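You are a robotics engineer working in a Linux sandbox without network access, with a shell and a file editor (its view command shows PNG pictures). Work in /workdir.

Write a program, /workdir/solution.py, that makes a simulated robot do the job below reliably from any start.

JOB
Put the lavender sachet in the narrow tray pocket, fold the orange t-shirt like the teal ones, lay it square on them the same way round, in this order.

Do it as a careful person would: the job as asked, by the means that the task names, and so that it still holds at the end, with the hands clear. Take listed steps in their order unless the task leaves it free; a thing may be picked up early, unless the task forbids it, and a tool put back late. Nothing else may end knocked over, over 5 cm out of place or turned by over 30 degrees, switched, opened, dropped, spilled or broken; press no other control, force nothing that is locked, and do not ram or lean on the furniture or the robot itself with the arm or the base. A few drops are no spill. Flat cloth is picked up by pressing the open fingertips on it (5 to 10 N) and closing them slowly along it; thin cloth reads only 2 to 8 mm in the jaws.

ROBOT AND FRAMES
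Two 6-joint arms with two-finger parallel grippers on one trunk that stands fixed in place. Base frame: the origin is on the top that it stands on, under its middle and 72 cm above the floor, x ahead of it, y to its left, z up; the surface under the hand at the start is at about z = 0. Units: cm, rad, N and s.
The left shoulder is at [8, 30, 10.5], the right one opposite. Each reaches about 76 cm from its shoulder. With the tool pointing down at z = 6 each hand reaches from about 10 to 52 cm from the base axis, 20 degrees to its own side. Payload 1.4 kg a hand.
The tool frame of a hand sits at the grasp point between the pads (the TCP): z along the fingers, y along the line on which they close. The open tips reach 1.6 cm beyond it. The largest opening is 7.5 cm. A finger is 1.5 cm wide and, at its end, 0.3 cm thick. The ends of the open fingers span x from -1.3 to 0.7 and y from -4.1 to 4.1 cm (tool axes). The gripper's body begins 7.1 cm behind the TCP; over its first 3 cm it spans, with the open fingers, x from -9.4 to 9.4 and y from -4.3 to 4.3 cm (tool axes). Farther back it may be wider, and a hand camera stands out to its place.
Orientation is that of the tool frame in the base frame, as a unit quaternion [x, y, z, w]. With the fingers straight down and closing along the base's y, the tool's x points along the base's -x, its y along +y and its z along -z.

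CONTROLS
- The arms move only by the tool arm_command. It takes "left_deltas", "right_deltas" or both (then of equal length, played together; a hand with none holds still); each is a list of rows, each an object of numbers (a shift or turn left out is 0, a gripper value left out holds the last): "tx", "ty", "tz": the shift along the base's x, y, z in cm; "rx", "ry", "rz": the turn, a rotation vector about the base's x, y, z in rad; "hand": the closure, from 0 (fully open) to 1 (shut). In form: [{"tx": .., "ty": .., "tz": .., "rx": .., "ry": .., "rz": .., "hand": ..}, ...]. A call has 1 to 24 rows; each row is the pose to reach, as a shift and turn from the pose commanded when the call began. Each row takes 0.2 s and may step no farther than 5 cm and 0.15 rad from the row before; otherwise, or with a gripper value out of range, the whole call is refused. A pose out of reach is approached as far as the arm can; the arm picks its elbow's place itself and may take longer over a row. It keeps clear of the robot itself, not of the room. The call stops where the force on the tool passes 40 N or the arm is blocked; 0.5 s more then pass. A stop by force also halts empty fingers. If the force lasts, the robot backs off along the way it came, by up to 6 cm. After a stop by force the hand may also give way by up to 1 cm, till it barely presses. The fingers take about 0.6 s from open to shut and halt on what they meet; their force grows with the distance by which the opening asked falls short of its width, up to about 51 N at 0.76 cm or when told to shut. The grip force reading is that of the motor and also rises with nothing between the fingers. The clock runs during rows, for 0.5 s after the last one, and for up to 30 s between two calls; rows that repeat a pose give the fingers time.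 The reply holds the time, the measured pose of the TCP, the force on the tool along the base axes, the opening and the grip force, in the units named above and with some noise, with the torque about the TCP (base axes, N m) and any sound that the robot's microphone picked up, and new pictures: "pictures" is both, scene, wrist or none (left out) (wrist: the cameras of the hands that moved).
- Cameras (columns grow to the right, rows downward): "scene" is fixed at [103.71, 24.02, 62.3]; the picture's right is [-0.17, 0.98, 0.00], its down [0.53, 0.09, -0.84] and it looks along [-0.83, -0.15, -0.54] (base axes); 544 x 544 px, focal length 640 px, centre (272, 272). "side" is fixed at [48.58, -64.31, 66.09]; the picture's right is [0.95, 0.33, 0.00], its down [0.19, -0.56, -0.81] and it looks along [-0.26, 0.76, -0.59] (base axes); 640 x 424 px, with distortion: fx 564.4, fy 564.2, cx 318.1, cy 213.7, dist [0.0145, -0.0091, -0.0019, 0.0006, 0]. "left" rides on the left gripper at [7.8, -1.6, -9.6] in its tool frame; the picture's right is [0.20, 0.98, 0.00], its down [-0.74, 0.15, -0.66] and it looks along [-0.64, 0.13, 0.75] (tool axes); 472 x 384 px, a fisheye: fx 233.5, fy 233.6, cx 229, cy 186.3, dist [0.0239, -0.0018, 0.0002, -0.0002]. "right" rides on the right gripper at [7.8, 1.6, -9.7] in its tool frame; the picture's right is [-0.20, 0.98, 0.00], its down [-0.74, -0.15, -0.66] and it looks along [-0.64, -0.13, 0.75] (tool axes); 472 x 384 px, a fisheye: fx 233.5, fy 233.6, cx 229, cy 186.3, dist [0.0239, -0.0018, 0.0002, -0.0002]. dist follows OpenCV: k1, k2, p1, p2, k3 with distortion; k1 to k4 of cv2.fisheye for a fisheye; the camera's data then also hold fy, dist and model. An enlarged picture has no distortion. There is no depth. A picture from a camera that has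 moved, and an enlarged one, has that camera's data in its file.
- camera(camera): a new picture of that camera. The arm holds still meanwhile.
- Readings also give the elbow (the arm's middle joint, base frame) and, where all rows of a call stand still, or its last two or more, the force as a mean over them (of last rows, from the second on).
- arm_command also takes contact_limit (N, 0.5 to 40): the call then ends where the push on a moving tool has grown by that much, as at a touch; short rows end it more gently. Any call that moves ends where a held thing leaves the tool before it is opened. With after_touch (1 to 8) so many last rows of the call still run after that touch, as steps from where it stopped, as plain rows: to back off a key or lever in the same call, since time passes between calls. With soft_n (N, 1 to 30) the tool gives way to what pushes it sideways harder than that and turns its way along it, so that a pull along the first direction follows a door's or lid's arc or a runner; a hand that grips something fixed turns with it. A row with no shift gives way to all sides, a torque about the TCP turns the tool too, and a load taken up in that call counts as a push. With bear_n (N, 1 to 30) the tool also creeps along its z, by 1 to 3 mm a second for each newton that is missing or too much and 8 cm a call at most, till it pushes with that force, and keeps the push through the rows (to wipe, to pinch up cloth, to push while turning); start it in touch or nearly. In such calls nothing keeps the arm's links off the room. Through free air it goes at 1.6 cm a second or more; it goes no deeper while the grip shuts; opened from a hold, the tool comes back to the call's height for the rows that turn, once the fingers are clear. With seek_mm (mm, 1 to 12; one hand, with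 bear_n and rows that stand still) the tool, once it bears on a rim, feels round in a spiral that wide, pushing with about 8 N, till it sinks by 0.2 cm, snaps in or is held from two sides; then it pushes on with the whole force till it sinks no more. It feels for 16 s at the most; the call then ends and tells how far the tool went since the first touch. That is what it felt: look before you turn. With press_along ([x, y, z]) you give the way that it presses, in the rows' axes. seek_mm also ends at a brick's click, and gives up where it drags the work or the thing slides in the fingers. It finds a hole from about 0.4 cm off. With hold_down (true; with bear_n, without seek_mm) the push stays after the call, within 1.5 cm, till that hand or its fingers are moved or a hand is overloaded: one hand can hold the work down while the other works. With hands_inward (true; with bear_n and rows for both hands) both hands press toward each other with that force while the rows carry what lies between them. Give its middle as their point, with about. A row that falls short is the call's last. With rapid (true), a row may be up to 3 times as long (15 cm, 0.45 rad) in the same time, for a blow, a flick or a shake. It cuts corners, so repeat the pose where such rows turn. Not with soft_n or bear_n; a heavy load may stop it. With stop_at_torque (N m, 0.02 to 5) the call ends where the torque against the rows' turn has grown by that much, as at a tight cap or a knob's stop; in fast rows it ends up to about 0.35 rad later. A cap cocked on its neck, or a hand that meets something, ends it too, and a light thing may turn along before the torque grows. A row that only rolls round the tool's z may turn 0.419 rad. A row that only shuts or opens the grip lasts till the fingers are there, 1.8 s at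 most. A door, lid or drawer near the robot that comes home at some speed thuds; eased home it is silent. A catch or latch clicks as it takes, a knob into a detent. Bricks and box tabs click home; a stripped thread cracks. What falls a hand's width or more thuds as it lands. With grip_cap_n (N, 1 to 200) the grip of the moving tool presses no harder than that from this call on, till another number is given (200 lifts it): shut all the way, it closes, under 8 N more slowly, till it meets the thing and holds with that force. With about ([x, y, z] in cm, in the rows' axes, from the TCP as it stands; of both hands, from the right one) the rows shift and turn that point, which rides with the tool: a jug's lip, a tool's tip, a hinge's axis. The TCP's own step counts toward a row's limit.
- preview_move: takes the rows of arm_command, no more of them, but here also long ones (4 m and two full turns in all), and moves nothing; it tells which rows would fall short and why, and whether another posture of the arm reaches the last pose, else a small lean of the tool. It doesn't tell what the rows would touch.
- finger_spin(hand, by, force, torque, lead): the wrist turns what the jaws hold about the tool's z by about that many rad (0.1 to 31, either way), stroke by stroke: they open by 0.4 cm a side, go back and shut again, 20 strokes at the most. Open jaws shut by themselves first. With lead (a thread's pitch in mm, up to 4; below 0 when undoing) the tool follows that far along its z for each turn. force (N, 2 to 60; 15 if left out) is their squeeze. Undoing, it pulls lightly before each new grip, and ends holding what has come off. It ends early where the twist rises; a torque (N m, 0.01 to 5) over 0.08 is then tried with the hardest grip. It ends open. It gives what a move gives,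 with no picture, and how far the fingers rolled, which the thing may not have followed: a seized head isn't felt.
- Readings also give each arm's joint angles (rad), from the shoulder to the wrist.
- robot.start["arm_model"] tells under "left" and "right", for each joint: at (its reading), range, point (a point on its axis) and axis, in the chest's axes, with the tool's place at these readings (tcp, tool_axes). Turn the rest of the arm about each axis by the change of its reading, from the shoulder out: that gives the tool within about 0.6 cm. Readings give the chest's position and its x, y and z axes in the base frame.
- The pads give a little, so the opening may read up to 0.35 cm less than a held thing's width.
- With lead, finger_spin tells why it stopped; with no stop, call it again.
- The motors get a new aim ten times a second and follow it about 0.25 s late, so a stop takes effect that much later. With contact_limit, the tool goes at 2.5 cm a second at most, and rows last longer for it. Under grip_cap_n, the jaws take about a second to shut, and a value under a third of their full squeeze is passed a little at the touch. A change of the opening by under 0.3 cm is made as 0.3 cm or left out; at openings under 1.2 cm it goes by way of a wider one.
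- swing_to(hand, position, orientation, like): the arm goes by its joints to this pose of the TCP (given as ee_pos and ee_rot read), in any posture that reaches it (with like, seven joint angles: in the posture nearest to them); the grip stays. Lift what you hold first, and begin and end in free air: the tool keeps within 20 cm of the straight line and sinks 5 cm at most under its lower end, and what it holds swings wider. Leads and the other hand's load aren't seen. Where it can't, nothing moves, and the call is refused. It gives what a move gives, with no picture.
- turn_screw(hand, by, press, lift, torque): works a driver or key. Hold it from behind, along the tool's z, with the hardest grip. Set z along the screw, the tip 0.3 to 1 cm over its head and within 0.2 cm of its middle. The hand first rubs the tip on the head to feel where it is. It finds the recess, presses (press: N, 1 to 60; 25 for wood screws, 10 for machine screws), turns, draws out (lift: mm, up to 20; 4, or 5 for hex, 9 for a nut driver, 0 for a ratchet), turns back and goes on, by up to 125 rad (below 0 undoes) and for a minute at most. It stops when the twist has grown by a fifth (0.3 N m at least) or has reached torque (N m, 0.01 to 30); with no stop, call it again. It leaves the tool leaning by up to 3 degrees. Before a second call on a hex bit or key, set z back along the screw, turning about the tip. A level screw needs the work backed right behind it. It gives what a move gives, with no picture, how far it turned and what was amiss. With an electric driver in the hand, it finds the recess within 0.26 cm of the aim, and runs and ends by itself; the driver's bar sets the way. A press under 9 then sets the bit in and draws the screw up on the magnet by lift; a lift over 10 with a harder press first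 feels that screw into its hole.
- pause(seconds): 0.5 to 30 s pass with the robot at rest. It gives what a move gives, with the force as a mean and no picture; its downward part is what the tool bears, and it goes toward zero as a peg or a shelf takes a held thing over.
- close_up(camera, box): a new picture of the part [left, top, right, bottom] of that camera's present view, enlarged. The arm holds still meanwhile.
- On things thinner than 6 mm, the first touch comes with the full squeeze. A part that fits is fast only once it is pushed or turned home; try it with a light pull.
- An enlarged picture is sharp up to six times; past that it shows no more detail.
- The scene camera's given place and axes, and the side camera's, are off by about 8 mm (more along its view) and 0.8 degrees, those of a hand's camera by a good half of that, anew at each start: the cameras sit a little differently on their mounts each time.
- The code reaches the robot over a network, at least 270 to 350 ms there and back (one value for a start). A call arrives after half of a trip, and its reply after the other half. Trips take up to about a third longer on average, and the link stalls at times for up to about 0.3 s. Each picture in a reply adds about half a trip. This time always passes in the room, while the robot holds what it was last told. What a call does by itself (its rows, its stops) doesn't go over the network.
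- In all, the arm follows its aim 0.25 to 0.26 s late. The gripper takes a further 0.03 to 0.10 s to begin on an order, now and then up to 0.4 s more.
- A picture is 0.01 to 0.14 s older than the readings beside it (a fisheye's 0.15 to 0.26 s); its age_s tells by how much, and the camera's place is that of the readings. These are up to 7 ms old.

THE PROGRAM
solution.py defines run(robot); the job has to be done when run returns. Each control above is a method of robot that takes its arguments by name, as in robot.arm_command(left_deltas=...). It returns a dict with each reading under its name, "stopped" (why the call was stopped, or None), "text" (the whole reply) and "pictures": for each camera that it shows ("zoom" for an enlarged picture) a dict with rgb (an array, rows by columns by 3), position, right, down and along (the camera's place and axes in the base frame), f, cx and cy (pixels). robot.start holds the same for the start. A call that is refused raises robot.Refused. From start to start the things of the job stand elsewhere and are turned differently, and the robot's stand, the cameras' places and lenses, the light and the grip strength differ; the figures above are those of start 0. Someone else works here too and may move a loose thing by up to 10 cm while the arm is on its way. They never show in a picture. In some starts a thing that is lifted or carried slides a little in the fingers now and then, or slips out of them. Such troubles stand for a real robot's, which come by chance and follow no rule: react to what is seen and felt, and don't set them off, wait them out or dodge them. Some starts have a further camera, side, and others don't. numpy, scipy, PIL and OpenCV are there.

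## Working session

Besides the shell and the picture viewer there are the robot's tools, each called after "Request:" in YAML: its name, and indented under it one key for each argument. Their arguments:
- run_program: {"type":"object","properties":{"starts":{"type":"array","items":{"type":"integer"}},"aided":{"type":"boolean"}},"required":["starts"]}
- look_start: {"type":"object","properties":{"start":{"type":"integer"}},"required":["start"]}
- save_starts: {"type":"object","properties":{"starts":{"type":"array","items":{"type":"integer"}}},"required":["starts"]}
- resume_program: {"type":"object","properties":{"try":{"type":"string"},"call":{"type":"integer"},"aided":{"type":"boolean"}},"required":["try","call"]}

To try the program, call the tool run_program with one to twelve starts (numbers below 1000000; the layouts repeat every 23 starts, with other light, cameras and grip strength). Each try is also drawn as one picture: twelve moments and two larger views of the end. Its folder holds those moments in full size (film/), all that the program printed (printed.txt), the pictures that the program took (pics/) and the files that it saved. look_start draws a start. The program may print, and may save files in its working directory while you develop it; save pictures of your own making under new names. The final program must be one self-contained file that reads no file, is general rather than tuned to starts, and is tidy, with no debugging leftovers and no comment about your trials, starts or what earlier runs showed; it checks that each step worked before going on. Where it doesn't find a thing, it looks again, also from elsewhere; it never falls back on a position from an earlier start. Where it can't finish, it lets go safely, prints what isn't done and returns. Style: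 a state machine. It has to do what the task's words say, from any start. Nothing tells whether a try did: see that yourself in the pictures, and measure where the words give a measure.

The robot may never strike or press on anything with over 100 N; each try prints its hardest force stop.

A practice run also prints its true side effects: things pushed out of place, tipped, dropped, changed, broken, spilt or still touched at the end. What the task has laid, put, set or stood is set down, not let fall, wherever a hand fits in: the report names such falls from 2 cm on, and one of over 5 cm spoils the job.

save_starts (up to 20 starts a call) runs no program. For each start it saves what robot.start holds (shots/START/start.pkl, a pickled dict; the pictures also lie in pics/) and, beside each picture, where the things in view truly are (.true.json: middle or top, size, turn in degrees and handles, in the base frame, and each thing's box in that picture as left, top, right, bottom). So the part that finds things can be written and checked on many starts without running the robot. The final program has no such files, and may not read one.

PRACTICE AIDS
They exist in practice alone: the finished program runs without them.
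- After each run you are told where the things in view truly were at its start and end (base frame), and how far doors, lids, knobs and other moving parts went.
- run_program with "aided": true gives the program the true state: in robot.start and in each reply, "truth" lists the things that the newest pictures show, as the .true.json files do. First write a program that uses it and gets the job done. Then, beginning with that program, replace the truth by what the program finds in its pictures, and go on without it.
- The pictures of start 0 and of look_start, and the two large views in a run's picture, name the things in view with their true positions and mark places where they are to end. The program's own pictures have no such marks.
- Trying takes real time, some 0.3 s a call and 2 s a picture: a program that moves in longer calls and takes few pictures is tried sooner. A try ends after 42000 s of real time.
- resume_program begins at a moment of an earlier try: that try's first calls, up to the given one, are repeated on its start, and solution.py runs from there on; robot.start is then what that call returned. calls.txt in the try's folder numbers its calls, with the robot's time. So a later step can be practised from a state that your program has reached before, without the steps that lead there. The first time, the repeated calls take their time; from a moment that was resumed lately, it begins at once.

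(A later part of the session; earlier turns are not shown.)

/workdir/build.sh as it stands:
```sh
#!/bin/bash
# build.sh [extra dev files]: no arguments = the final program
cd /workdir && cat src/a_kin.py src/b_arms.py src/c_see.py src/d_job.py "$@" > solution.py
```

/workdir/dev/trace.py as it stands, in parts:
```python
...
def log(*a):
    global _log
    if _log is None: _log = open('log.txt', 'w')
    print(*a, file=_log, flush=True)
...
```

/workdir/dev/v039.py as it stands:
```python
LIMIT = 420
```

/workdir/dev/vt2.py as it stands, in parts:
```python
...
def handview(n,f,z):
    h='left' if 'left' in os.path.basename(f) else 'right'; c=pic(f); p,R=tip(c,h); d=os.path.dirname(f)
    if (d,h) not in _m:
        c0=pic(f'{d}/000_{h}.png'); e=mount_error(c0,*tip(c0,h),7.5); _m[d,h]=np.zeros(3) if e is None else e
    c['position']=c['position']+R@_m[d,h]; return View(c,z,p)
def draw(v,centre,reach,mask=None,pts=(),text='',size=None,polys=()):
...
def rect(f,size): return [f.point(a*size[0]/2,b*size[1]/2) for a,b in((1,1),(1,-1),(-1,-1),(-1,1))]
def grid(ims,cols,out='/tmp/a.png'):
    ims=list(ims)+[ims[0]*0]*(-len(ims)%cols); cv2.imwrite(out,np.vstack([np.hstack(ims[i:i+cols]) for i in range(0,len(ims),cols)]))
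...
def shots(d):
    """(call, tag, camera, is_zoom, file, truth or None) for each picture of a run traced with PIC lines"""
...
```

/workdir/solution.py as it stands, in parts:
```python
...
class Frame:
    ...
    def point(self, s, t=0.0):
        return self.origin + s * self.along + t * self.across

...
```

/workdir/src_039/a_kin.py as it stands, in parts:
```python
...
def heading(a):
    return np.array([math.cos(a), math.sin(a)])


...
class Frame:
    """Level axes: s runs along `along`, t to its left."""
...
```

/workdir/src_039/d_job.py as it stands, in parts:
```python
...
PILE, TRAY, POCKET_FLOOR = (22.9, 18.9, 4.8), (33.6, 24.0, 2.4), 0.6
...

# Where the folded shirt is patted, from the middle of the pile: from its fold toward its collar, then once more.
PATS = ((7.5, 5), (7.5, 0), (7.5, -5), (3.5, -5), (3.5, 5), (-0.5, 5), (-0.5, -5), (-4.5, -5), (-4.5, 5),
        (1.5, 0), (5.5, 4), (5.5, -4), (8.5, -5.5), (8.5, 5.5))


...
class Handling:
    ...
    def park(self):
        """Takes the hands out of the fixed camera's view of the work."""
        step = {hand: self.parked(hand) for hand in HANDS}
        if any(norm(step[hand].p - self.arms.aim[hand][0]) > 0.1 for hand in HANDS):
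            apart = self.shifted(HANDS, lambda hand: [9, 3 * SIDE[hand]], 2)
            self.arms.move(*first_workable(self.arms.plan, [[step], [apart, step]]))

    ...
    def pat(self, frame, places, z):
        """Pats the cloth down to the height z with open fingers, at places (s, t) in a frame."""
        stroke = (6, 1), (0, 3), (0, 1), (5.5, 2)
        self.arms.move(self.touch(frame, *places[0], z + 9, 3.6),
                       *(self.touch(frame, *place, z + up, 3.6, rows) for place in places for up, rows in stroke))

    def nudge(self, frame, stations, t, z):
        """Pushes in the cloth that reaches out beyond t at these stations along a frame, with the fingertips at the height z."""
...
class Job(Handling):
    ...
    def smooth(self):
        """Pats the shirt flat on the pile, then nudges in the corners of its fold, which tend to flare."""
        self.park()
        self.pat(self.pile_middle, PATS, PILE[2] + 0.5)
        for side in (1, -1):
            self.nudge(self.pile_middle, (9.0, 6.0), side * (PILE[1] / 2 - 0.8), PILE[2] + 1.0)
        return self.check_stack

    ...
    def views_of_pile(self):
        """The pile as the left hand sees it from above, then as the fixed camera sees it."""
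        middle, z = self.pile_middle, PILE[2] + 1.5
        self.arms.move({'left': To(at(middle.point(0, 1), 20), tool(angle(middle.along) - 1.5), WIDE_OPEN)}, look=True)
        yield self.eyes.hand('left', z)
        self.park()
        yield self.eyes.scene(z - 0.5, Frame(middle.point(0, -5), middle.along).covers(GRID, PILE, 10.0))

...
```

Request:
run_program:
  starts: [483,484,485,486,487,488,489,490,491,492,493,494]
  aided: true

```text
start 483: the program ran to its end; ended at 327 s after 112 calls; force stops 0; side effects: none; picture: runs/040_start483/film.png
truly, at the start (base frame, cm): lavender sachet middle [51.0, 12.0, 1.1], turned 100.0 degrees; narrow tray pocket top [47.3, 30.2, 0.6], turned 91.0 degrees; orange t-shirt middle [28.8, -18.3, 3.2], its own corners (two of the hem, then the upper outer ends) [[36.7, -18.8, 0.1], [29.4, -18.7, 0.1], [25.1, -7.9, 0.1], [33.3, -26.6, 0.1]], the middle of its top edge [20.7, -15.1, 0.5], 21% lying open; folded teal t-shirt middle [30.9, 29.8, 3.7], turned 91.0 degrees; laundry tray middle [34.1, 30.0, 1.2], turned 91.0 degrees; folded teal t-shirt middle [30.6, 30.1, 1.6], turned 90.0 degrees; bulb guard middle [35.7, -33.3, -32.5], turned 90.0 degrees
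truly, at the end (base frame, cm): lavender sachet middle [46.9, 29.4, 1.7], turned 90.0 degrees; narrow tray pocket top [47.3, 30.2, 0.6], turned 91.0 degrees; orange t-shirt middle [31.4, 29.4, 6.0], its own corners (two of the hem, then the upper outer ends) [[24.4, 27.1, 5.7], [25.7, 29.5, 5.6], [29.7, 34.0, 5.7], [30.3, 22.2, 4.9]], the middle of its top edge [23.1, 29.1, 4.9], 27% lying open; folded teal t-shirt middle [30.9, 29.8, 3.7], turned 91.0 degrees; folded teal t-shirt middle [30.6, 30.1, 1.6], turned 90.0 degrees; laundry tray middle [34.0, 30.0, 1.2], turned 91.0 degrees
Done.

start 484: the program ran to its end; ended at 317 s after 111 calls; force stops 0; side effects: none; picture: runs/040_start484/film.png
truly, at the start (base frame, cm): lavender sachet middle [50.2, 17.1, 1.1], turned 96.0 degrees; narrow tray pocket top [44.6, 34.4, 0.6], turned 84.0 degrees; orange t-shirt middle [34.2, -14.9, 3.2], its own corners (two of the hem, then the upper outer ends) [[42.0, -13.5, 0.1], [34.9, -15.1, 0.1], [28.2, -5.6, 0.1], [40.5, -21.9, 0.1]], the middle of its top edge [25.6, -13.6, 0.5], 21% lying open; laundry tray middle [31.4, 35.8, 1.2], turned 84.0 degrees; folded teal t-shirt middle [28.3, 35.9, 3.7], turned 84.0 degrees; folded teal t-shirt middle [28.2, 36.8, 1.6], turned 83.0 degrees
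truly, at the end (base frame, cm): lavender sachet middle [45.1, 34.4, 1.7], turned 91.0 degrees; narrow tray pocket top [44.6, 34.4, 0.6], turned 84.0 degrees; orange t-shirt middle [28.4, 35.9, 6.0], its own corners (two of the hem, then the upper outer ends) [[20.6, 36.3, 5.3], [23.7, 36.6, 5.8], [30.6, 37.1, 6.4], [22.7, 29.8, 5.8]], the middle of its top edge [16.1, 36.3, 3.9], 29% lying open; folded teal t-shirt middle [28.3, 35.9, 3.7], turned 84.0 degrees; folded teal t-shirt middle [28.2, 36.8, 1.6], turned 83.0 degrees; laundry tray middle [31.4, 35.8, 1.2], turned 84.0 degrees
Done.

start 485: the program ran to its end; ended at 317 s after 111 calls; force stops 0; side effects: none; picture: runs/040_start485/film.png
truly, at the start (base frame, cm): lavender sachet middle [51.3, 0.7, 1.1], turned 85.0 degrees; narrow tray pocket top [47.5, 21.4, 0.6], turned 92.0 degrees; orange t-shirt middle [36.3, -31.3, 3.2], its own corners (two of the hem, then the upper outer ends) [[44.1, -29.8, 0.1], [37.0, -31.5, 0.1], [30.1, -22.1, 0.1], [42.8, -38.2, 0.1]], the middle of its top edge [27.7, -30.1, 0.5], 20% lying open; folded teal t-shirt middle [31.2, 20.6, 3.7], turned 92.0 degrees; laundry tray middle [34.3, 20.9, 1.2], turned 92.0 degrees; folded teal t-shirt middle [30.7, 20.9, 1.6], turned 91.0 degrees
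truly, at the end (base frame, cm): lavender sachet middle [47.1, 21.3, 1.7], turned 89.0 degrees; narrow tray pocket top [47.5, 21.4, 0.6], turned 92.0 degrees; orange t-shirt middle [32.0, 21.2, 6.0], its own corners (two of the hem, then the upper outer ends) [[24.9, 19.8, 5.8], [26.9, 21.2, 5.7], [28.0, 28.1, 5.4], [33.5, 14.8, 6.2]], the middle of its top edge [20.3, 21.0, 4.9], 29% lying open; folded teal t-shirt middle [31.2, 20.6, 3.7], turned 92.0 degrees; folded teal t-shirt middle [30.7, 20.9, 1.6], turned 91.0 degrees; laundry tray middle [34.3, 20.9, 1.2], turned 92.0 degrees
Done.

start 486: the program ran to its end; ended at 321 s after 112 calls; force stops 0; side effects: none; picture: runs/040_start486/film.png
truly, at the start (base frame, cm): lavender sachet middle [48.7, 11.8, 1.1], turned 84.0 degrees; narrow tray pocket top [46.7, 31.2, 0.6], turned 94.0 degrees; orange t-shirt middle [37.5, -20.8, 3.2], its own corners (two of the hem, then the upper outer ends) [[45.4, -20.7, 0.1], [38.1, -21.2, 0.1], [33.0, -10.7, 0.1], [42.6, -28.8, 0.1]], the middle of its top edge [29.2, -18.2, 0.5], 20% lying open; folded teal t-shirt middle [30.4, 29.9, 3.7], turned 94.0 degrees; laundry tray middle [33.5, 30.3, 1.2], turned 94.0 degrees; folded teal t-shirt middle [29.9, 30.0, 1.6], turned 93.0 degrees
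truly, at the end (base frame, cm): lavender sachet middle [47.1, 31.0, 1.7], turned 94.0 degrees; narrow tray pocket top [46.8, 31.2, 0.6], turned 94.0 degrees; orange t-shirt middle [31.1, 29.3, 6.0], its own corners (two of the hem, then the upper outer ends) [[22.9, 26.2, 6.0], [24.5, 34.2, 6.2], [31.3, 33.0, 5.9], [32.4, 21.6, 5.7]], the middle of its top edge [19.7, 28.2, 4.9], 28% lying open; folded teal t-shirt middle [30.4, 29.9, 3.7], turned 94.0 degrees; folded teal t-shirt middle [29.9, 30.0, 1.6], turned 93.0 degrees; laundry tray middle [33.6, 30.3, 1.2], turned 94.0 degrees
Done.

start 487: the program ran to its end; ended at 332 s after 111 calls; force stops 0; side effects: none; picture: runs/040_start487/film.png
truly, at the start (base frame, cm): lavender sachet middle [48.6, 10.5, 1.1], turned 80.0 degrees; narrow tray pocket top [46.8, 30.7, 0.6], turned 91.0 degrees; orange t-shirt middle [31.5, -18.8, 3.2], its own corners (two of the hem, then the upper outer ends) [[38.9, -21.7, 0.1], [32.0, -19.4, 0.1], [31.2, -7.8, 0.1], [33.3, -28.1, 0.1]], the middle of its top edge [24.9, -13.2, 0.5], 21% lying open; folded teal t-shirt middle [30.5, 30.1, 3.7], turned 92.0 degrees; laundry tray middle [33.6, 30.4, 1.2], turned 91.0 degrees; folded teal t-shirt middle [30.0, 30.4, 1.6], turned 91.0 degrees; bulb guard middle [35.7, -33.3, -32.5], turned 90.0 degrees
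truly, at the end (base frame, cm): lavender sachet middle [46.6, 31.1, 1.7], turned 93.0 degrees; narrow tray pocket top [46.8, 30.7, 0.6], turned 91.0 degrees; orange t-shirt middle [31.4, 30.1, 6.0], its own corners (two of the hem, then the upper outer ends) [[23.6, 27.3, 5.5], [26.6, 31.3, 6.0], [29.3, 33.9, 6.2], [30.5, 22.2, 5.0]], the middle of its top edge [21.6, 29.1, 4.9], 26% lying open; folded teal t-shirt middle [30.4, 30.1, 3.7], turned 92.0 degrees; folded teal t-shirt middle [30.0, 30.4, 1.6], turned 91.0 degrees; laundry tray middle [33.6, 30.4, 1.2], turned 91.0 degrees
Done.

start 488: the program ran to its end; ended at 328 s after 118 calls; force stops 0; side effects: none; picture: runs/040_start488/film.png
truly, at the start (base frame, cm): lavender sachet middle [53.4, 8.0, 1.1], turned 92.0 degrees; narrow tray pocket top [49.7, 25.5, 0.6], turned 87.0 degrees; orange t-shirt middle [36.6, -24.0, 3.2], its own corners (two of the hem, then the upper outer ends) [[44.5, -24.0, 0.1], [37.2, -24.4, 0.1], [32.1, -13.9, 0.1], [41.7, -32.0, 0.1]], the middle of its top edge [28.3, -21.3, 0.5], 21% lying open; folded teal t-shirt middle [33.4, 26.1, 3.7], turned 88.0 degrees; laundry tray middle [36.5, 26.2, 1.2], turned 87.0 degrees; folded teal t-shirt middle [33.2, 26.7, 1.6], turned 87.0 degrees
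truly, at the end (base frame, cm): lavender sachet middle [49.4, 25.3, 1.7], turned 86.0 degrees; narrow tray pocket top [49.7, 25.5, 0.6], turned 87.0 degrees; orange t-shirt middle [34.5, 25.7, 6.0], its own corners (two of the hem, then the upper outer ends) [[25.6, 23.6, 5.7], [29.1, 27.9, 5.6], [37.4, 31.0, 6.7], [31.0, 23.1, 5.7]], the middle of its top edge [22.6, 25.8, 4.9], 29% lying open; folded teal t-shirt middle [33.4, 26.1, 3.7], turned 88.0 degrees; folded teal t-shirt middle [33.2, 26.7, 1.6], turned 87.0 degrees; laundry tray middle [36.5, 26.2, 1.2], turned 87.0 degrees
Done.

start 489: the program ran to its end; ended at 316 s after 113 calls; force stops 0; side effects: none; picture: runs/040_start489/film.png
truly, at the start (base frame, cm): lavender sachet middle [50.8, 12.0, 1.1], turned 87.0 degrees; narrow tray pocket top [46.4, 30.0, 0.6], turned 89.0 degrees; orange t-shirt middle [30.8, -14.8, 3.2], its own corners (two of the hem, then the upper outer ends) [[38.7, -15.8, 0.1], [31.4, -15.2, 0.1], [27.8, -4.2, 0.1], [34.8, -23.3, 0.1]], the middle of its top edge [23.0, -11.0, 0.5], 20% lying open; folded teal t-shirt middle [30.0, 30.0, 3.7], turned 90.0 degrees; laundry tray middle [33.1, 30.2, 1.2], turned 89.0 degrees; folded teal t-shirt middle [29.8, 30.5, 1.6], turned 89.0 degrees
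truly, at the end (base frame, cm): lavender sachet middle [46.0, 29.4, 1.7], turned 89.0 degrees; narrow tray pocket top [46.4, 30.0, 0.6], turned 89.0 degrees; orange t-shirt middle [31.3, 29.7, 6.1], its own corners (two of the hem, then the upper outer ends) [[25.0, 28.8, 5.5], [24.8, 32.2, 6.0], [30.0, 29.3, 6.1], [32.3, 24.6, 4.9]], the middle of its top edge [18.8, 30.2, 4.9], 27% lying open; folded teal t-shirt middle [30.0, 30.0, 3.7], turned 90.0 degrees; folded teal t-shirt middle [29.8, 30.5, 1.6], turned 89.0 degrees; laundry tray middle [33.1, 30.2, 1.2], turned 89.0 degrees
Done.

start 490: the program ran to its end; ended at 333 s after 111 calls; force stops 0; side effects: none; picture: runs/040_start490/film.png
truly, at the start (base frame, cm): lavender sachet middle [48.4, 1.8, 1.1], turned 126.0 degrees; narrow tray pocket top [47.5, 20.7, 0.6], turned 89.0 degrees; orange t-shirt middle [31.1, -24.9, 3.2], its own corners (two of the hem, then the upper outer ends) [[38.8, -22.9, 0.1], [31.8, -25.1, 0.1], [24.3, -16.2, 0.1], [38.0, -31.3, 0.1]], the middle of its top edge [22.4, -24.3, 0.5], 20% lying open; folded teal t-shirt middle [31.2, 20.8, 3.7], turned 89.0 degrees; laundry tray middle [34.3, 20.9, 1.2], turned 89.0 degrees; folded teal t-shirt middle [30.9, 21.3, 1.6], turned 88.0 degrees; wick burner middle [41.3, 40.0, -32.4], turned 90.0 degrees
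truly, at the end (base frame, cm): lavender sachet middle [47.4, 19.8, 1.7], turned 85.0 degrees; narrow tray pocket top [47.5, 20.7, 0.6], turned 89.0 degrees; orange t-shirt middle [31.8, 20.7, 6.0], its own corners (two of the hem, then the upper outer ends) [[25.8, 19.2, 5.7], [26.3, 26.6, 5.9], [33.3, 21.4, 5.7], [26.0, 15.9, 6.3]], the middle of its top edge [21.8, 20.7, 4.9], 28% lying open; folded teal t-shirt middle [31.2, 20.8, 3.7], turned 89.0 degrees; folded teal t-shirt middle [30.9, 21.3, 1.6], turned 88.0 degrees; laundry tray middle [34.3, 20.9, 1.2], turned 89.0 degrees
Done.

start 491: the program ran to its end; ended at 335 s after 112 calls; force stops 0; side effects: none; picture: runs/040_start491/film.png
truly, at the start (base frame, cm): lavender sachet middle [49.2, 10.2, 1.1], turned 106.0 degrees; narrow tray pocket top [46.7, 30.5, 0.6], turned 92.0 degrees; orange t-shirt middle [35.1, -21.3, 3.2], its own corners (two of the hem, then the upper outer ends) [[43.0, -21.9, 0.1], [35.7, -21.7, 0.1], [31.5, -10.8, 0.1], [39.4, -29.7, 0.1]], the middle of its top edge [27.1, -17.9, 0.5], 20% lying open; folded teal t-shirt middle [30.3, 29.8, 3.7], turned 92.0 degrees; laundry tray middle [33.4, 30.1, 1.2], turned 92.0 degrees; folded teal t-shirt middle [29.8, 30.1, 1.6], turned 91.0 degrees
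truly, at the end (base frame, cm): lavender sachet middle [46.8, 30.7, 1.7], turned 89.0 degrees; narrow tray pocket top [46.7, 30.5, 0.6], turned 92.0 degrees; orange t-shirt middle [30.9, 29.9, 6.0], its own corners (two of the hem, then the upper outer ends) [[23.1, 27.4, 5.9], [23.4, 31.4, 6.2], [28.9, 34.3, 5.7], [28.9, 23.3, 5.7]], the middle of its top edge [19.4, 28.6, 4.9], 29% lying open; folded teal t-shirt middle [30.3, 29.8, 3.7], turned 92.0 degrees; folded teal t-shirt middle [29.8, 30.1, 1.6], turned 91.0 degrees; laundry tray middle [33.4, 30.1, 1.2], turned 92.0 degrees
Done.

start 492: the program ran to its end; ended at 331 s after 115 calls; force stops 0; side effects: none; picture: runs/040_start492/film.png
truly, at the start (base frame, cm): lavender sachet middle [50.7, 0.3, 1.1], turned 107.0 degrees; narrow tray pocket top [47.2, 19.0, 0.6], turned 90.0 degrees; orange t-shirt middle [28.9, -26.2, 3.2], its own corners (two of the hem, then the upper outer ends) [[36.6, -27.9, 0.1], [29.4, -26.7, 0.1], [26.8, -15.4, 0.1], [32.1, -35.1, 0.1]], the middle of its top edge [21.4, -21.8, 0.5], 21% lying open; folded teal t-shirt middle [30.9, 18.8, 3.7], turned 90.0 degrees; laundry tray middle [34.0, 19.0, 1.2], turned 90.0 degrees; folded teal t-shirt middle [30.6, 19.2, 1.6], turned 89.0 degrees
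truly, at the end (base frame, cm): lavender sachet middle [46.9, 18.4, 1.7], turned 83.0 degrees; narrow tray pocket top [47.2, 19.0, 0.6], turned 90.0 degrees; orange t-shirt middle [31.7, 19.2, 6.0], its own corners (two of the hem, then the upper outer ends) [[24.4, 16.0, 5.7], [24.9, 20.4, 5.6], [28.4, 22.1, 6.0], [28.5, 13.4, 5.6]], the middle of its top edge [19.9, 19.7, 4.9], 27% lying open; folded teal t-shirt middle [30.9, 18.8, 3.7], turned 90.0 degrees; folded teal t-shirt middle [30.6, 19.2, 1.6], turned 89.0 degrees; laundry tray middle [34.0, 19.0, 1.2], turned 90.0 degrees
Done.

start 493: the program ran to its end; ended at 320 s after 119 calls; force stops 0; side effects: none; picture: runs/040_start493/film.png
truly, at the start (base frame, cm): lavender sachet middle [53.1, 7.5, 1.1], turned 98.0 degrees; narrow tray pocket top [49.9, 24.5, 0.6], turned 87.0 degrees; orange t-shirt middle [32.9, -22.5, 3.2], its own corners (two of the hem, then the upper outer ends) [[40.8, -21.9, 0.1], [33.6, -22.9, 0.1], [27.7, -12.8, 0.1], [38.6, -30.1, 0.1]], the middle of its top edge [24.5, -20.5, 0.5], 21% lying open; folded teal t-shirt middle [33.5, 25.1, 3.7], turned 88.0 degrees; laundry tray middle [36.6, 25.2, 1.2], turned 87.0 degrees; folded teal t-shirt middle [33.3, 25.7, 1.6], turned 87.0 degrees
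truly, at the end (base frame, cm): lavender sachet middle [49.8, 24.3, 1.7], turned 80.0 degrees; narrow tray pocket top [49.9, 24.5, 0.6], turned 87.0 degrees; orange t-shirt middle [33.9, 24.7, 6.0], its own corners (two of the hem, then the upper outer ends) [[27.7, 22.4, 6.2], [27.8, 28.2, 6.0], [30.0, 28.4, 5.7], [34.0, 17.1, 5.4]], the middle of its top edge [21.8, 24.4, 5.0], 29% lying open; folded teal t-shirt middle [33.6, 25.1, 3.7], turned 88.0 degrees; folded teal t-shirt middle [33.3, 25.8, 1.6], turned 87.0 degrees; laundry tray middle [36.7, 25.2, 1.2], turned 87.0 degrees
Done.

start 494: the simulator could not run this start; take another
```

```bash
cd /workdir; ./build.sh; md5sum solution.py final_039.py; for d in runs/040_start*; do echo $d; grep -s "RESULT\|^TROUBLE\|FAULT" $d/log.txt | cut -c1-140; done
```

```text
568c80d2d9085f4a3865b98af3670b18  solution.py
568c80d2d9085f4a3865b98af3670b18  final_039.py
runs/040_start483
RESULT patted s [-10.2, -11.0, 9.8, 10.7, -7.9] t [7.1, -9.0, -9.0, 7.2, -0.8] top 7.9 cz 6.0 teal [0.0, 0.0] 0
RESULT gentle s [-10.2, -11.0, 9.8, 10.7, -7.9] t [7.1, -9.0, -9.0, 7.2, -0.8] top 7.9 cz 6.0 teal [0.0, 0.0] 0
RESULT repat s [-10.2, -10.9, 9.8, 10.7, -7.9] t [7.1, -9.1, -9.0, 7.2, -0.8] top 7.8 cz 6.0 teal [0.0, 0.0] 0
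RESULT near s [-10.5, -10.8, 9.8, 10.7, -7.8] t [7.1, -9.0, -9.0, 7.2, -0.6] top 7.8 cz 6.0 teal [0.0, 0.0] 0
runs/040_start484
RESULT patted s [-13.0, -11.4, 7.8, 7.7, -12.1] t [4.6, -10.3, -9.0, 11.8, -0.8] top 8.1 cz 6.0 teal [0.0, 0.0] 0
RESULT gentle s [-13.0, -11.4, 7.8, 8.3, -12.1] t [4.6, -10.3, -9.0, 10.6, -0.8] top 8.4 cz 6.0 teal [0.0, 0.0] 0
RESULT repat s [-13.0, -11.4, 7.8, 8.3, -12.1] t [4.6, -10.3, -9.1, 10.8, -0.8] top 8.0 cz 6.0 teal [0.0, 0.0] 0
RESULT near s [-13.2, -11.4, 7.9, 8.3, -12.2] t [4.3, -10.4, -9.1, 10.8, -0.9] top 8.0 cz 6.0 teal [0.0, 0.0] 0
runs/040_start485
RESULT patted s [-10.2, -9.1, 9.8, 9.8, -10.6] t [10.2, -8.2, -9.4, 9.7, 0.8] top 7.9 cz 6.0 teal [0.0, 0.0] 0
RESULT gentle s [-10.2, -9.1, 9.8, 9.9, -10.6] t [10.2, -8.2, -9.1, 9.7, 0.8] top 7.9 cz 6.0 teal [0.0, 0.0] 0
RESULT repat s [-10.2, -9.1, 9.8, 9.9, -10.6] t [10.1, -8.2, -9.3, 9.8, 0.8] top 7.9 cz 6.0 teal [0.0, 0.0] 0
RESULT near s [-10.4, -9.7, 9.8, 9.9, -10.9] t [10.2, -8.3, -9.3, 9.8, 0.8] top 7.8 cz 6.0 teal [0.0, 0.0] 0
runs/040_start486
RESULT patted s [-10.1, -10.1, 9.5, 10.4, -10.4] t [6.9, -9.2, -10.2, 8.6, -1.0] top 8.1 cz 6.0 teal [0.0, 0.0] 0
RESULT gentle s [-10.1, -9.9, 9.7, 10.4, -10.4] t [7.0, -9.3, -9.4, 8.6, -1.0] top 8.4 cz 6.1 teal [0.0, 0.0] 0
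RESULT repat s [-10.1, -9.8, 9.6, 10.5, -10.3] t [6.9, -9.4, -9.7, 8.6, -1.0] top 8.1 cz 6.0 teal [0.0, 0.0] 0
RESULT near s [-10.2, -10.0, 9.6, 10.4, -10.8] t [7.6, -9.5, -9.7, 8.6, -0.9] top 8.0 cz 6.0 teal [0.0, 0.0] 0
runs/040_start487
RESULT patted s [-11.2, -10.3, 10.7, 10.4, -8.6] t [7.0, -7.7, -7.6, 8.9, -0.6] top 8.0 cz 6.1 teal [-0.1, 0.0] 0
RESULT gentle s [-11.2, -10.3, 10.7, 10.4, -8.6] t [7.0, -7.7, -7.6, 8.9, -0.6] top 8.0 cz 6.1 teal [-0.1, 0.0] 0
RESULT repat s [-11.2, -10.3, 10.7, 10.4, -8.6] t [7.0, -7.7, -7.6, 8.9, -0.6] top 8.0 cz 6.1 teal [-0.1, 0.0] 0
RESULT near s [-11.5, -10.2, 10.7, 10.4, -8.8] t [6.7, -7.8, -7.6, 8.9, -0.7] top 7.8 cz 6.0 teal [-0.1, 0.0] 0
runs/040_start488
RESULT patted s [-10.4, 9.2, 9.9, -10.0, -10.5] t [-7.9, -10.0, 10.3, 7.2, -0.7] top 8.1 cz 6.0 teal [0.0, 0.0] 0
RESULT gentle s [-10.4, 9.4, 9.9, -10.0, -10.5] t [-8.0, -9.6, 9.9, 7.2, -0.7] top 8.2 cz 6.0 teal [0.0, 0.0] 0
RESULT repat s [-10.3, 9.4, 10.1, -10.0, -10.5] t [-7.9, -9.7, 10.1, 7.2, -0.7] top 8.0 cz 6.0 teal [0.0, 0.0] 0
RESULT near s [-10.5, 9.4, 10.0, -10.2, -10.8] t [-8.0, -9.7, 10.1, 7.1, -0.7] top 8.0 cz 6.0 teal [0.0, 0.0] 0
runs/040_start489
RESULT patted s [-12.0, -9.7, 10.6, 10.3, -11.0] t [5.5, -8.1, -8.2, 9.3, 0.2] top 8.3 cz 6.1 teal [0.0, 0.0] 0
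RESULT gentle s [-12.0, -9.7, 10.6, 10.4, -11.0] t [5.5, -8.1, -8.2, 9.1, 0.2] top 8.3 cz 6.1 teal [0.0, 0.0] 0
RESULT repat s [-12.0, -9.7, 10.6, 10.4, -11.0] t [5.5, -8.1, -8.2, 9.1, 0.2] top 8.2 cz 6.1 teal [0.0, 0.0] 0
RESULT near s [-12.2, -9.3, 10.6, 10.4, -11.2] t [5.6, -8.7, -8.3, 9.1, 0.2] top 8.2 cz 6.1 teal [0.0, 0.0] 0
runs/040_start490
RESULT patted s [-10.4, -10.4, 9.1, 10.2, -9.4] t [8.0, -10.1, -9.3, 9.0, -0.4] top 8.1 cz 6.1 teal [0.0, 0.0] 0
RESULT gentle s [-10.3, -10.4, 9.7, 10.2, -9.4] t [8.0, -10.1, -8.6, 9.0, -0.4] top 8.1 cz 6.1 teal [0.0, 0.0] 0
RESULT repat s [-10.4, -10.3, 9.0, 10.2, -9.4] t [8.0, -10.1, -9.2, 9.0, -0.4] top 8.0 cz 6.1 teal [0.0, 0.0] 0
RESULT near s [-10.4, -10.4, 9.0, 10.2, -9.4] t [8.1, -10.1, -9.2, 9.1, -0.3] top 8.0 cz 6.0 teal [0.0, 0.0] 0
runs/040_start491
RESULT patted s [-10.5, -9.3, 9.9, 10.6, -10.4] t [8.6, -9.7, -9.6, 8.7, -0.8] top 7.9 cz 6.0 teal [0.0, 0.0] 0
RESULT gentle s [-10.5, -9.3, 9.9, 10.6, -10.4] t [8.6, -9.7, -9.4, 8.7, -0.8] top 7.9 cz 6.0 teal [0.0, 0.0] 0
RESULT repat s [-10.5, -9.3, 9.9, 10.6, -10.4] t [8.6, -9.7, -9.5, 8.7, -0.8] top 7.8 cz 6.0 teal [0.0, 0.0] 0
RESULT near s [-10.7, -9.5, 9.8, 10.6, -10.9] t [8.8, -9.8, -9.5, 8.7, -0.8] top 7.7 cz 6.0 teal [0.0, 0.0] 0
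runs/040_start492
RESULT patted s [-10.1, 10.2, 10.9, -11.2, -10.4] t [-7.5, -8.8, 8.7, 8.1, 0.9] top 7.8 cz 6.0 teal [0.0, 0.0] 0
RESULT gentle s [-10.1, 10.2, 10.9, -11.2, -10.4] t [-7.5, -8.8, 8.7, 8.1, 0.9] top 7.8 cz 6.0 teal [0.0, 0.0] 0
RESULT repat s [-10.1, 10.2, 10.9, -11.2, -10.5] t [-7.5, -8.8, 8.7, 8.1, 0.9] top 7.8 cz 6.0 teal [0.0, 0.0] 0
RESULT near s [-10.4, 10.2, 10.9, -11.5, -11.0] t [-7.6, -8.8, 8.7, 8.2, 0.9] top 7.8 cz 6.0 teal [0.0, 0.0] 0
runs/040_start493
RESULT patted s [-11.7, -11.3, 9.9, 9.3, -11.4] t [7.4, -8.3, -8.5, 9.4, -1.1] top 7.8 cz 6.0 teal [0.1, 0.0] 0
RESULT gentle s [-11.7, -11.3, 9.9, 9.3, -11.4] t [7.4, -8.3, -8.5, 9.3, -1.1] top 7.8 cz 6.0 teal [0.1, 0.0] 0
RESULT repat s [-11.7, -11.2, 9.9, 9.3, -11.4] t [7.4, -8.3, -8.6, 9.3, -1.1] top 7.9 cz 6.0 teal [0.1, 0.0] 0
RESULT near s [-11.9, -11.5, 9.9, 9.3, -11.8] t [7.5, -8.4, -8.6, 9.3, -1.1] top 7.7 cz 6.0 teal [0.1, 0.0] 0
runs/040_start494
```

```bash
cd /workdir; cat > top40.py <<'E'
exec(open('/workdir/dev/vt2.py').read())
run=sys.argv[1]; ims=[]; C=int(os.environ.get('C',270)); tags=os.environ.get('T','patted,near').split(',')
for n in map(int,sys.argv[2:]):
    d=f'runs/{run}_start{n}'; L=open(d+'/log.txt').read().splitlines(); E=json.loads([l for l in L if l.startswith('END')][-1][4:]); S=shots(d)
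    t=max((t for t in E if 'teal' in t['name']),key=lambda t:t['centre'][2]); P=Frame(t['centre'][:2],heading(math.radians(t['yaw']-90)))
    for tag in tags:
        f=[x for x in S if x[1]==tag and x[2]=='left' and not x[3]][-1][4]; o=[x for x in S if x[1]==tag and x[5]][-1][5]
        ims.append(draw(handview(n,f,6.3),P.origin,15.5,size=C,text=f'{n} {tag}',polys=[(rect(P,(22.9,18.9)),(255,255,255))],pts=[(o['neck'],(0,0,255))]+[(c,(0,255,0)) for c in o['corners']]))
grid(ims,int(os.environ.get('K',6)))
E
OMP_NUM_THREADS=1 python top40.py 040 $(seq 483 493)
```

```text
(no output)
```

View /tmp/a.png

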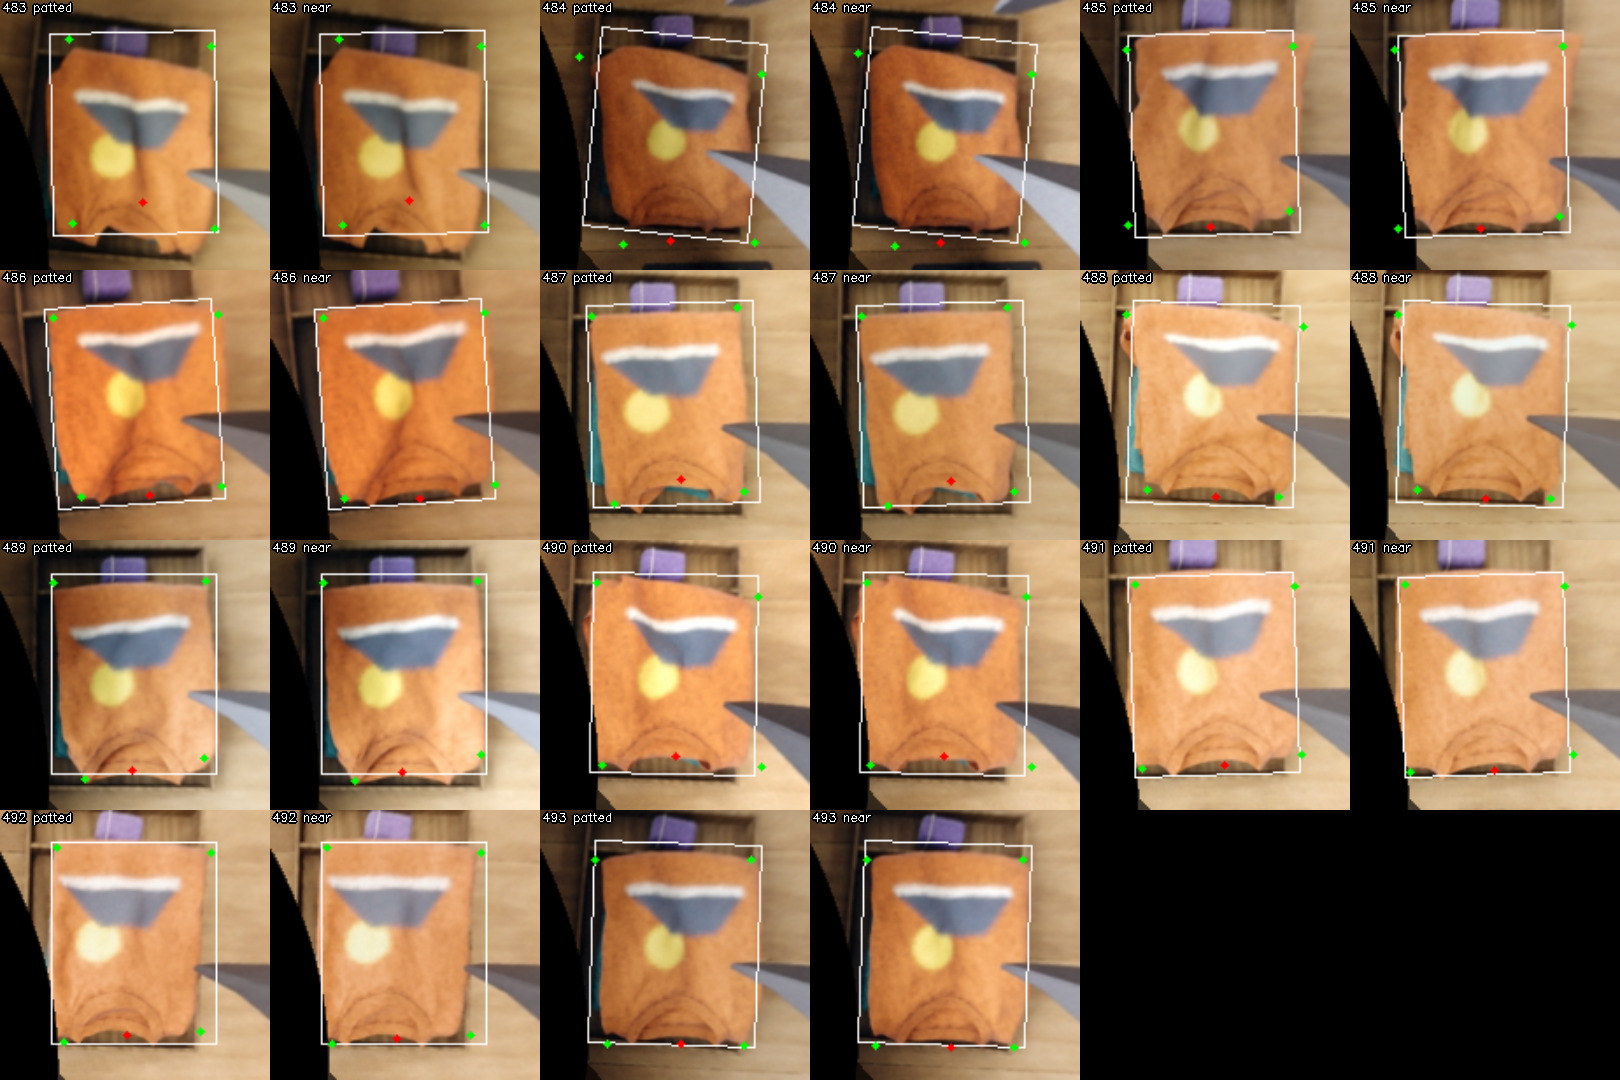

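```bash
cd /workdir; awk '/STATE fold_in_half/{p=1} /STATE smooth/{p=0} p' runs/040_start484/log.txt | grep -v "PIC" | cut -c1-330; for n in $(seq 483 493); do echo $n $(grep "PILE err" runs/040_start$n/log.txt | tail -1); done
```

```text
STATE fold_in_half frame [13.7, 1.4, 1.1]
  HEM [0.0, -1.0] width 16.2 true [-8.9, 6.7]
  collar [[42.3, 6.5], [43.1, -3.8]]
  SHOULDERS [[41.5, 6.1], [40.6, -8.2]]
[182.7 real 12] n12 gap6.6 l cmd[53.5, 8.8, 4.8] at[53.7, 9.3, 5.8] Fz0.1 w5.24 r cmd[53.5, -4.2, 4.8] at[53.7, -4.6, 5.8] Fz3.0 w5.24 right/left
  GRIP left [53.9, 9.5] moved [-0.8, -0.1]  yaw -55 z [0.27, -0.5, -0.82]
  GRIP right [55.1, -4.7] moved [0.3, 0.0]  yaw 63 z [0.23, 0.6, -0.76]
[186.6 real 65] n13 gap6.5 l cmd[52.7, 8.8, -0.9] at[53.1, 8.2, 0.5] Fz1.2 w0.36 r cmd[53.8, -4.2, -0.9] at[54.3, -3.3, 1.1] Fz1.6 w0.48 
  BLIND l st[40.7, 6.1] off0.0 rock0.24 yaw-46 z[0.1, -0.61, -0.79] y[0.8, 0.52, -0.3] r st[40.9, -8.2] off0.0 rock0.24 yaw51 z[0.06, 0.68, -0.73] y[-0.87, 0.4, 0.3]
[188.8 real 55] n5 gap9.5 l cmd[61.3, 9.4, 2.6] at[61.0, 9.2, 3.2] Fz1.8 w0.36 r cmd[62.4, -3.5, 2.6] at[62.3, -3.3, 3.5] Fz2.3 w0.45 
TRUTH fold_in_half 188.8 74 {"name": "orange t-shirt", "centre": [45.0, 2.0, 1.1], "corners": [[22.5, 7.3, 0.4], [23.4, -7.7, 0.2], [65.1, -1.4, 3.3], [64.0, 7.9, 3.2]], "top_z": 4.9, "own_corners": [[24.2, -1.2, 0.9], [24.6, 0.9, 1.7], [51.0, 7.0, 1.6], [52.9, -0.3, 2.9]], "lies_open": 0.48, "neck": [64.2, 4.1, 2.7]}
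  HEM [0.0, -1.1] width 16.2 true [-8.8, 6.2]
[195.3 real 129] n19 gap4.1 l cmd[20.8, 5.6, 3.0] at[21.2, 5.1, 3.5] Fz3.7 w0.36 r cmd[23.0, -7.7, 3.0] at[23.0, -7.4, 3.2] Fz1.7 w0.45 
[198.0 real 55] n9 gap4.2 l cmd[17.8, 5.8, 10.5] at[17.6, 6.0, 10.0] Fz-4.1 w3.39 r cmd[20.1, -8.4, 10.5] at[19.9, -8.4, 10.0] Fz-3.5 w3.42 
STATE check_fold frame [22.1, -0.0, 5.6]
[201.5 real 7] n13 gap6.5 l cmd[26.0, 27.8, 19.0] at[26.0, 28.0, 18.8] Fz-5.7 w3.39 r cmd[26.0, -24.2, 19.0] at[25.9, -24.0, 18.8] Fz-1.8 w3.42 
TRUTH check_fold 201.5 79 {"name": "orange t-shirt", "centre": [30.9, 0.2, 1.7], "corners": [[18.0, 5.1, 1.2], [20.7, -9.1, 3.2], [41.5, -7.8, 2.0], [37.7, 12.1, 1.7]], "top_z": 4.3, "own_corners": [[24.2, -1.1, 0.9], [24.7, 0.0, 1.5], [31.6, 1.9, 1.8], [27.5, -7.0, 2.2]], "lies_open": 0.29, "neck": [19.1, -1.6, 0.2]}
  extents [-3.0, 18.7, -12.2, 10.3]
  extents [-3.5, 18.6, -12.9, 9.1]
STATE stack frame [22.1, -0.4, 10.2]
  PILE err s -1.6 t 0.1 yaw 1.5 pocket -1.6
[204.9 real 6] n6 gap43.6 l cmd[33.1, 35.6, 9.0] at[32.9, 35.9, 9.0] Fz-1.7 w7.48 left
  PILE err s -1.2 t -0.6 yaw 1.5 pocket -1.2
  CAL [38.1, 35.2] moved [0.4, -0.7] w 1.0 
  extents [-3.5, 18.6, -12.5, 9.5]
  extents [3.1, 6.0, -12.2, 8.5]
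[208.4 real 9] n10 gap5.0 l cmd[25.4, 6.9, 5.4] at[25.6, 6.9, 5.8] Fz2.6 w6.38 r cmd[27.9, -6.7, 5.5] at[28.4, -6.9, 6.2] Fz2.1 w7.5 right/left
  GRIP left [25.1, 8.8] moved [-0.0, 0.1]  yaw 10 z [0.04, -0.2, -0.98]
  GRIP right [28.6, -10.7] moved [-0.2, 1.0]  yaw 10 z [-0.04, 0.2, -0.98]
[212.9 real 114] n16 gap2.9 l cmd[25.8, 4.7, -0.2] at[26.1, 4.2, 0.6] Fz4.7 w0.78 r cmd[27.2, -2.9, -0.2] at[27.5, -2.8, 0.9] Fz7.0 w1.04 
[215.0 real 141] n6 gap3.3 l cmd[29.9, 5.8, 9.5] at[29.7, 5.9, 9.5] Fz-2.0 w0.76 r cmd[31.4, -2.5, 9.6] at[31.3, -2.7, 9.4] Fz-3.1 w1.04 
[218.9 real 215] n15 gap4.0 l cmd[34.7, 39.2, 20.4] at[34.2, 38.9, 20.4] Fz-4.3 w0.73 r cmd[33.2, 30.9, 21.6] at[33.2, 30.9, 21.0] Fz-6.5 w1.01 
[223.0 real 212] n16 gap4.4 l cmd[25.2, 40.8, 7.0] at[25.4, 40.9, 7.3] Fz3.0 w0.76 r cmd[23.8, 32.6, 8.2] at[24.4, 33.0, 7.9] Fz0.1 w1.01 
[225.9 real 80] n10 gap5.1 l cmd[26.3, 47.0, 15.0] at[26.8, 47.3, 14.4] Fz-1.3 w3.05 r cmd[22.3, 24.6, 16.2] at[22.4, 24.5, 14.7] Fz-2.4 w3.02 
483 PILE err s -0.9 t 0.0 yaw 1.0 pocket -0.9
484 PILE err s -1.2 t -0.6 yaw 1.5 pocket -1.2
485 PILE err s 0.2 t -0.5 yaw 0.8 pocket 0.3
486 PILE err s -0.1 t 0.2 yaw 1.1 pocket -0.2
487 PILE err s -0.4 t 0.1 yaw 0.4 pocket -0.5
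488 PILE err s -0.1 t 0.2 yaw 0.2 pocket 0.0
489 PILE err s -0.6 t -0.4 yaw -0.2 pocket -0.6
490 PILE err s -0.1 t 0.3 yaw 0.6 pocket 0.0
491 PILE err s 0.3 t 0.1 yaw 1.5 pocket 0.3
492 PILE err s -0.4 t 0.4 yaw 1.2 pocket -0.3
493 PILE err s -0.5 t -0.3 yaw 0.3 pocket -0.5
```

View /workdir/runs/040_start484/film.png

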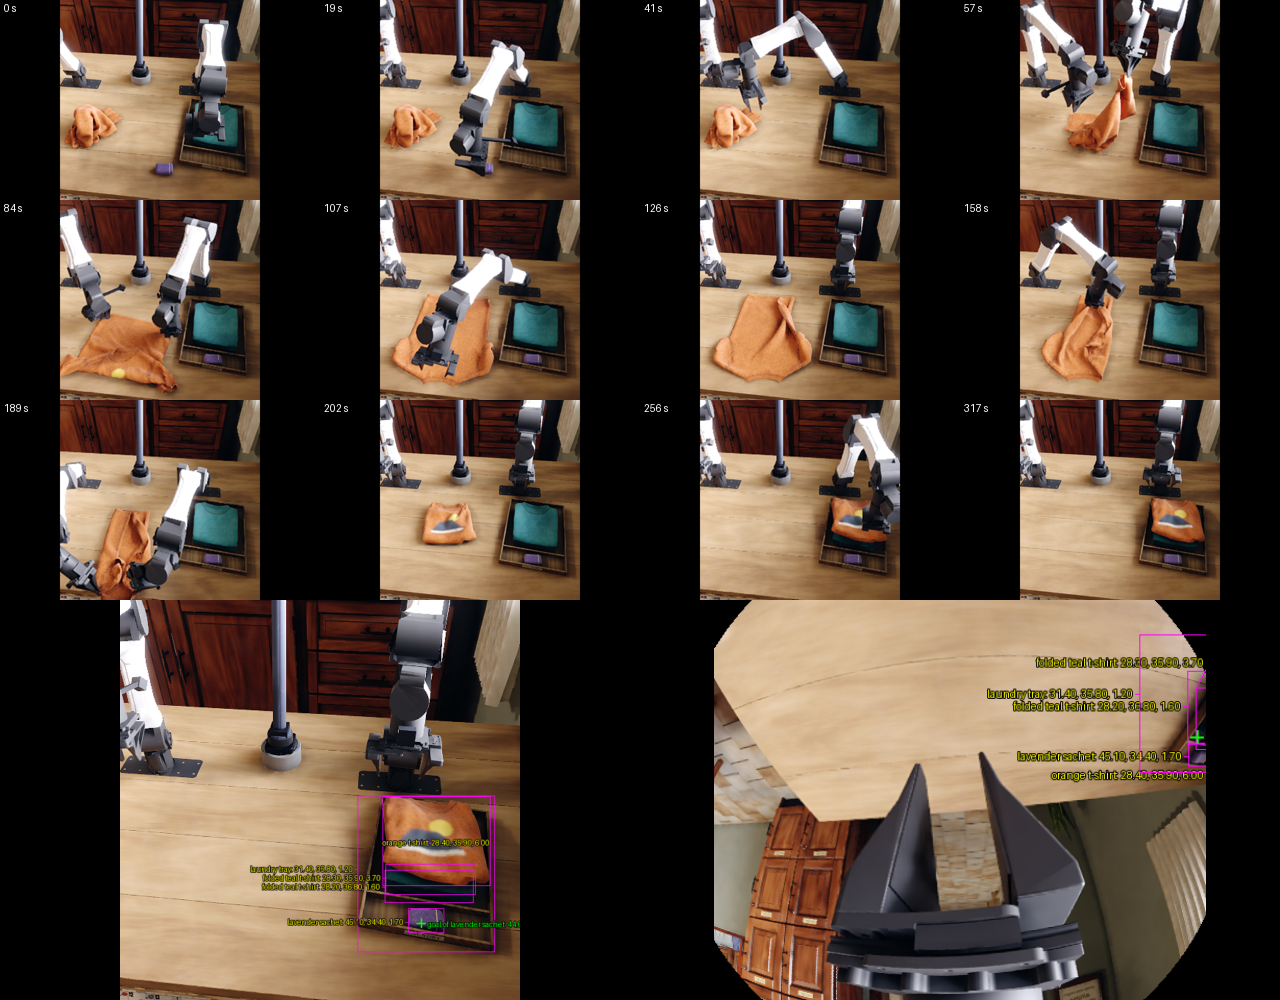

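```bash
cd /workdir; python - <<'E'
def sub(p,*pairs):
    s=open(p).read()
    for a,b in pairs:
        assert s.count(a)==1,(p,a,s.count(a)); s=s.replace(a,b)
    open(p,'w').write(s)
sub('src/d_job.py',
('''# Where the folded shirt is patted, from the middle of the pile: from its fold toward its collar, then once more.
PATS = ((7.5, 5), (7.5, 0), (7.5, -5), (3.5, -5), (3.5, 5), (-0.5, 5), (-0.5, -5), (-4.5, -5), (-4.5, 5),
        (1.5, 0), (5.5, 4), (5.5, -4), (8.5, -5.5), (8.5, 5.5))
''','''# Where the folded shirt is patted, from the middle of the pile: first all over, last along its thick sides.
FIRST_PATS = ((7.5, 5), (7.5, 0), (7.5, -5), (3.5, -5), (3.5, 5), (-0.5, 5), (-0.5, -5), (-4.5, -5), (-4.5, 5),
              (1.5, 0), (5.5, 4), (5.5, -4), (8.5, -5.5), (8.5, 5.5))
LAST_PATS = ((7.5, -5), (4, -5.5), (4, 5.5), (7.5, 5), (0.5, 5.5), (-3, 5.5), (-7, 5.5), (-7, -5.5), (-3, -5.5), (0.5, -5.5))
'''),
('''        """Pats the shirt flat on the pile, then nudges in the corners of its fold, which tend to flare."""
        self.park()
        self.pat(self.pile_middle, PATS, PILE[2] + 0.5)
        for side in (1, -1):
            self.nudge(self.pile_middle, (9.0, 6.0), side * (PILE[1] / 2 - 0.8), PILE[2] + 1.0)
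''','''        """Pats the shirt flat on the pile, nudges in any flaring corner of its fold, and pats it again."""
        self.park()
        self.pat(self.pile_middle, FIRST_PATS, PILE[2] + 0.5)
        for side in (1, -1):
            self.nudge(self.pile_middle, (9.0, 6.0), side * (PILE[1] / 2 - 0.3), PILE[2] + 1.0)
        self.pat(self.pile_middle, LAST_PATS, PILE[2] + 0.5)
'''),
("middle.point(0, 1), 20)","middle.point(0, 2.5), 20)"))
E
./build.sh dev/trace.py dev/v039.py; OMP_NUM_THREADS=1 timeout 570 python dev/mock2.py 2>&1 | tail -23; ./build.sh; cp -r src src_041; md5sum solution.py; python -c "import ast;ast.parse(open('solution.py').read())"; grep -n -i "truth\|open(\|start[0-9]\|DEV\b" solution.py
```

```text
0 sim 270 cpu 10 piled {} Done.
1 sim 270 cpu 11 piled {} Done.
2 sim 272 cpu 11 piled {} Done.
3 sim 271 cpu 11 piled {} Done.
4 sim 273 cpu 11 piled {} Done.
5 sim 271 cpu 11 piled {} Done.
6 sim 275 cpu 13 piled {} Done.
7 sim 272 cpu 12 piled {} Done.
8 sim 274 cpu 10 piled {} Done.
9 sim 273 cpu 12 piled {} Done.
10 sim 271 cpu 9 piled {} Done.
11 sim 270 cpu 10 piled {} Done.
12 sim 274 cpu 9 piled {} Done.
13 sim 274 cpu 10 piled {} Done.
14 sim 273 cpu 10 piled {} Done.
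15 sim 278 cpu 11 piled {} Done.
16 sim 271 cpu 11 piled {} Done.
17 sim 276 cpu 12 piled {} Done.
18 sim 270 cpu 12 piled {} Done.
19 sim 276 cpu 12 piled {} Done.
20 sim 272 cpu 12 piled {} Done.
21 sim 278 cpu 12 piled {} Done.
22 sim 269 cpu 11 piled {} Done.
dd6834856075f034ba9ba3920def864a  solution.py
```

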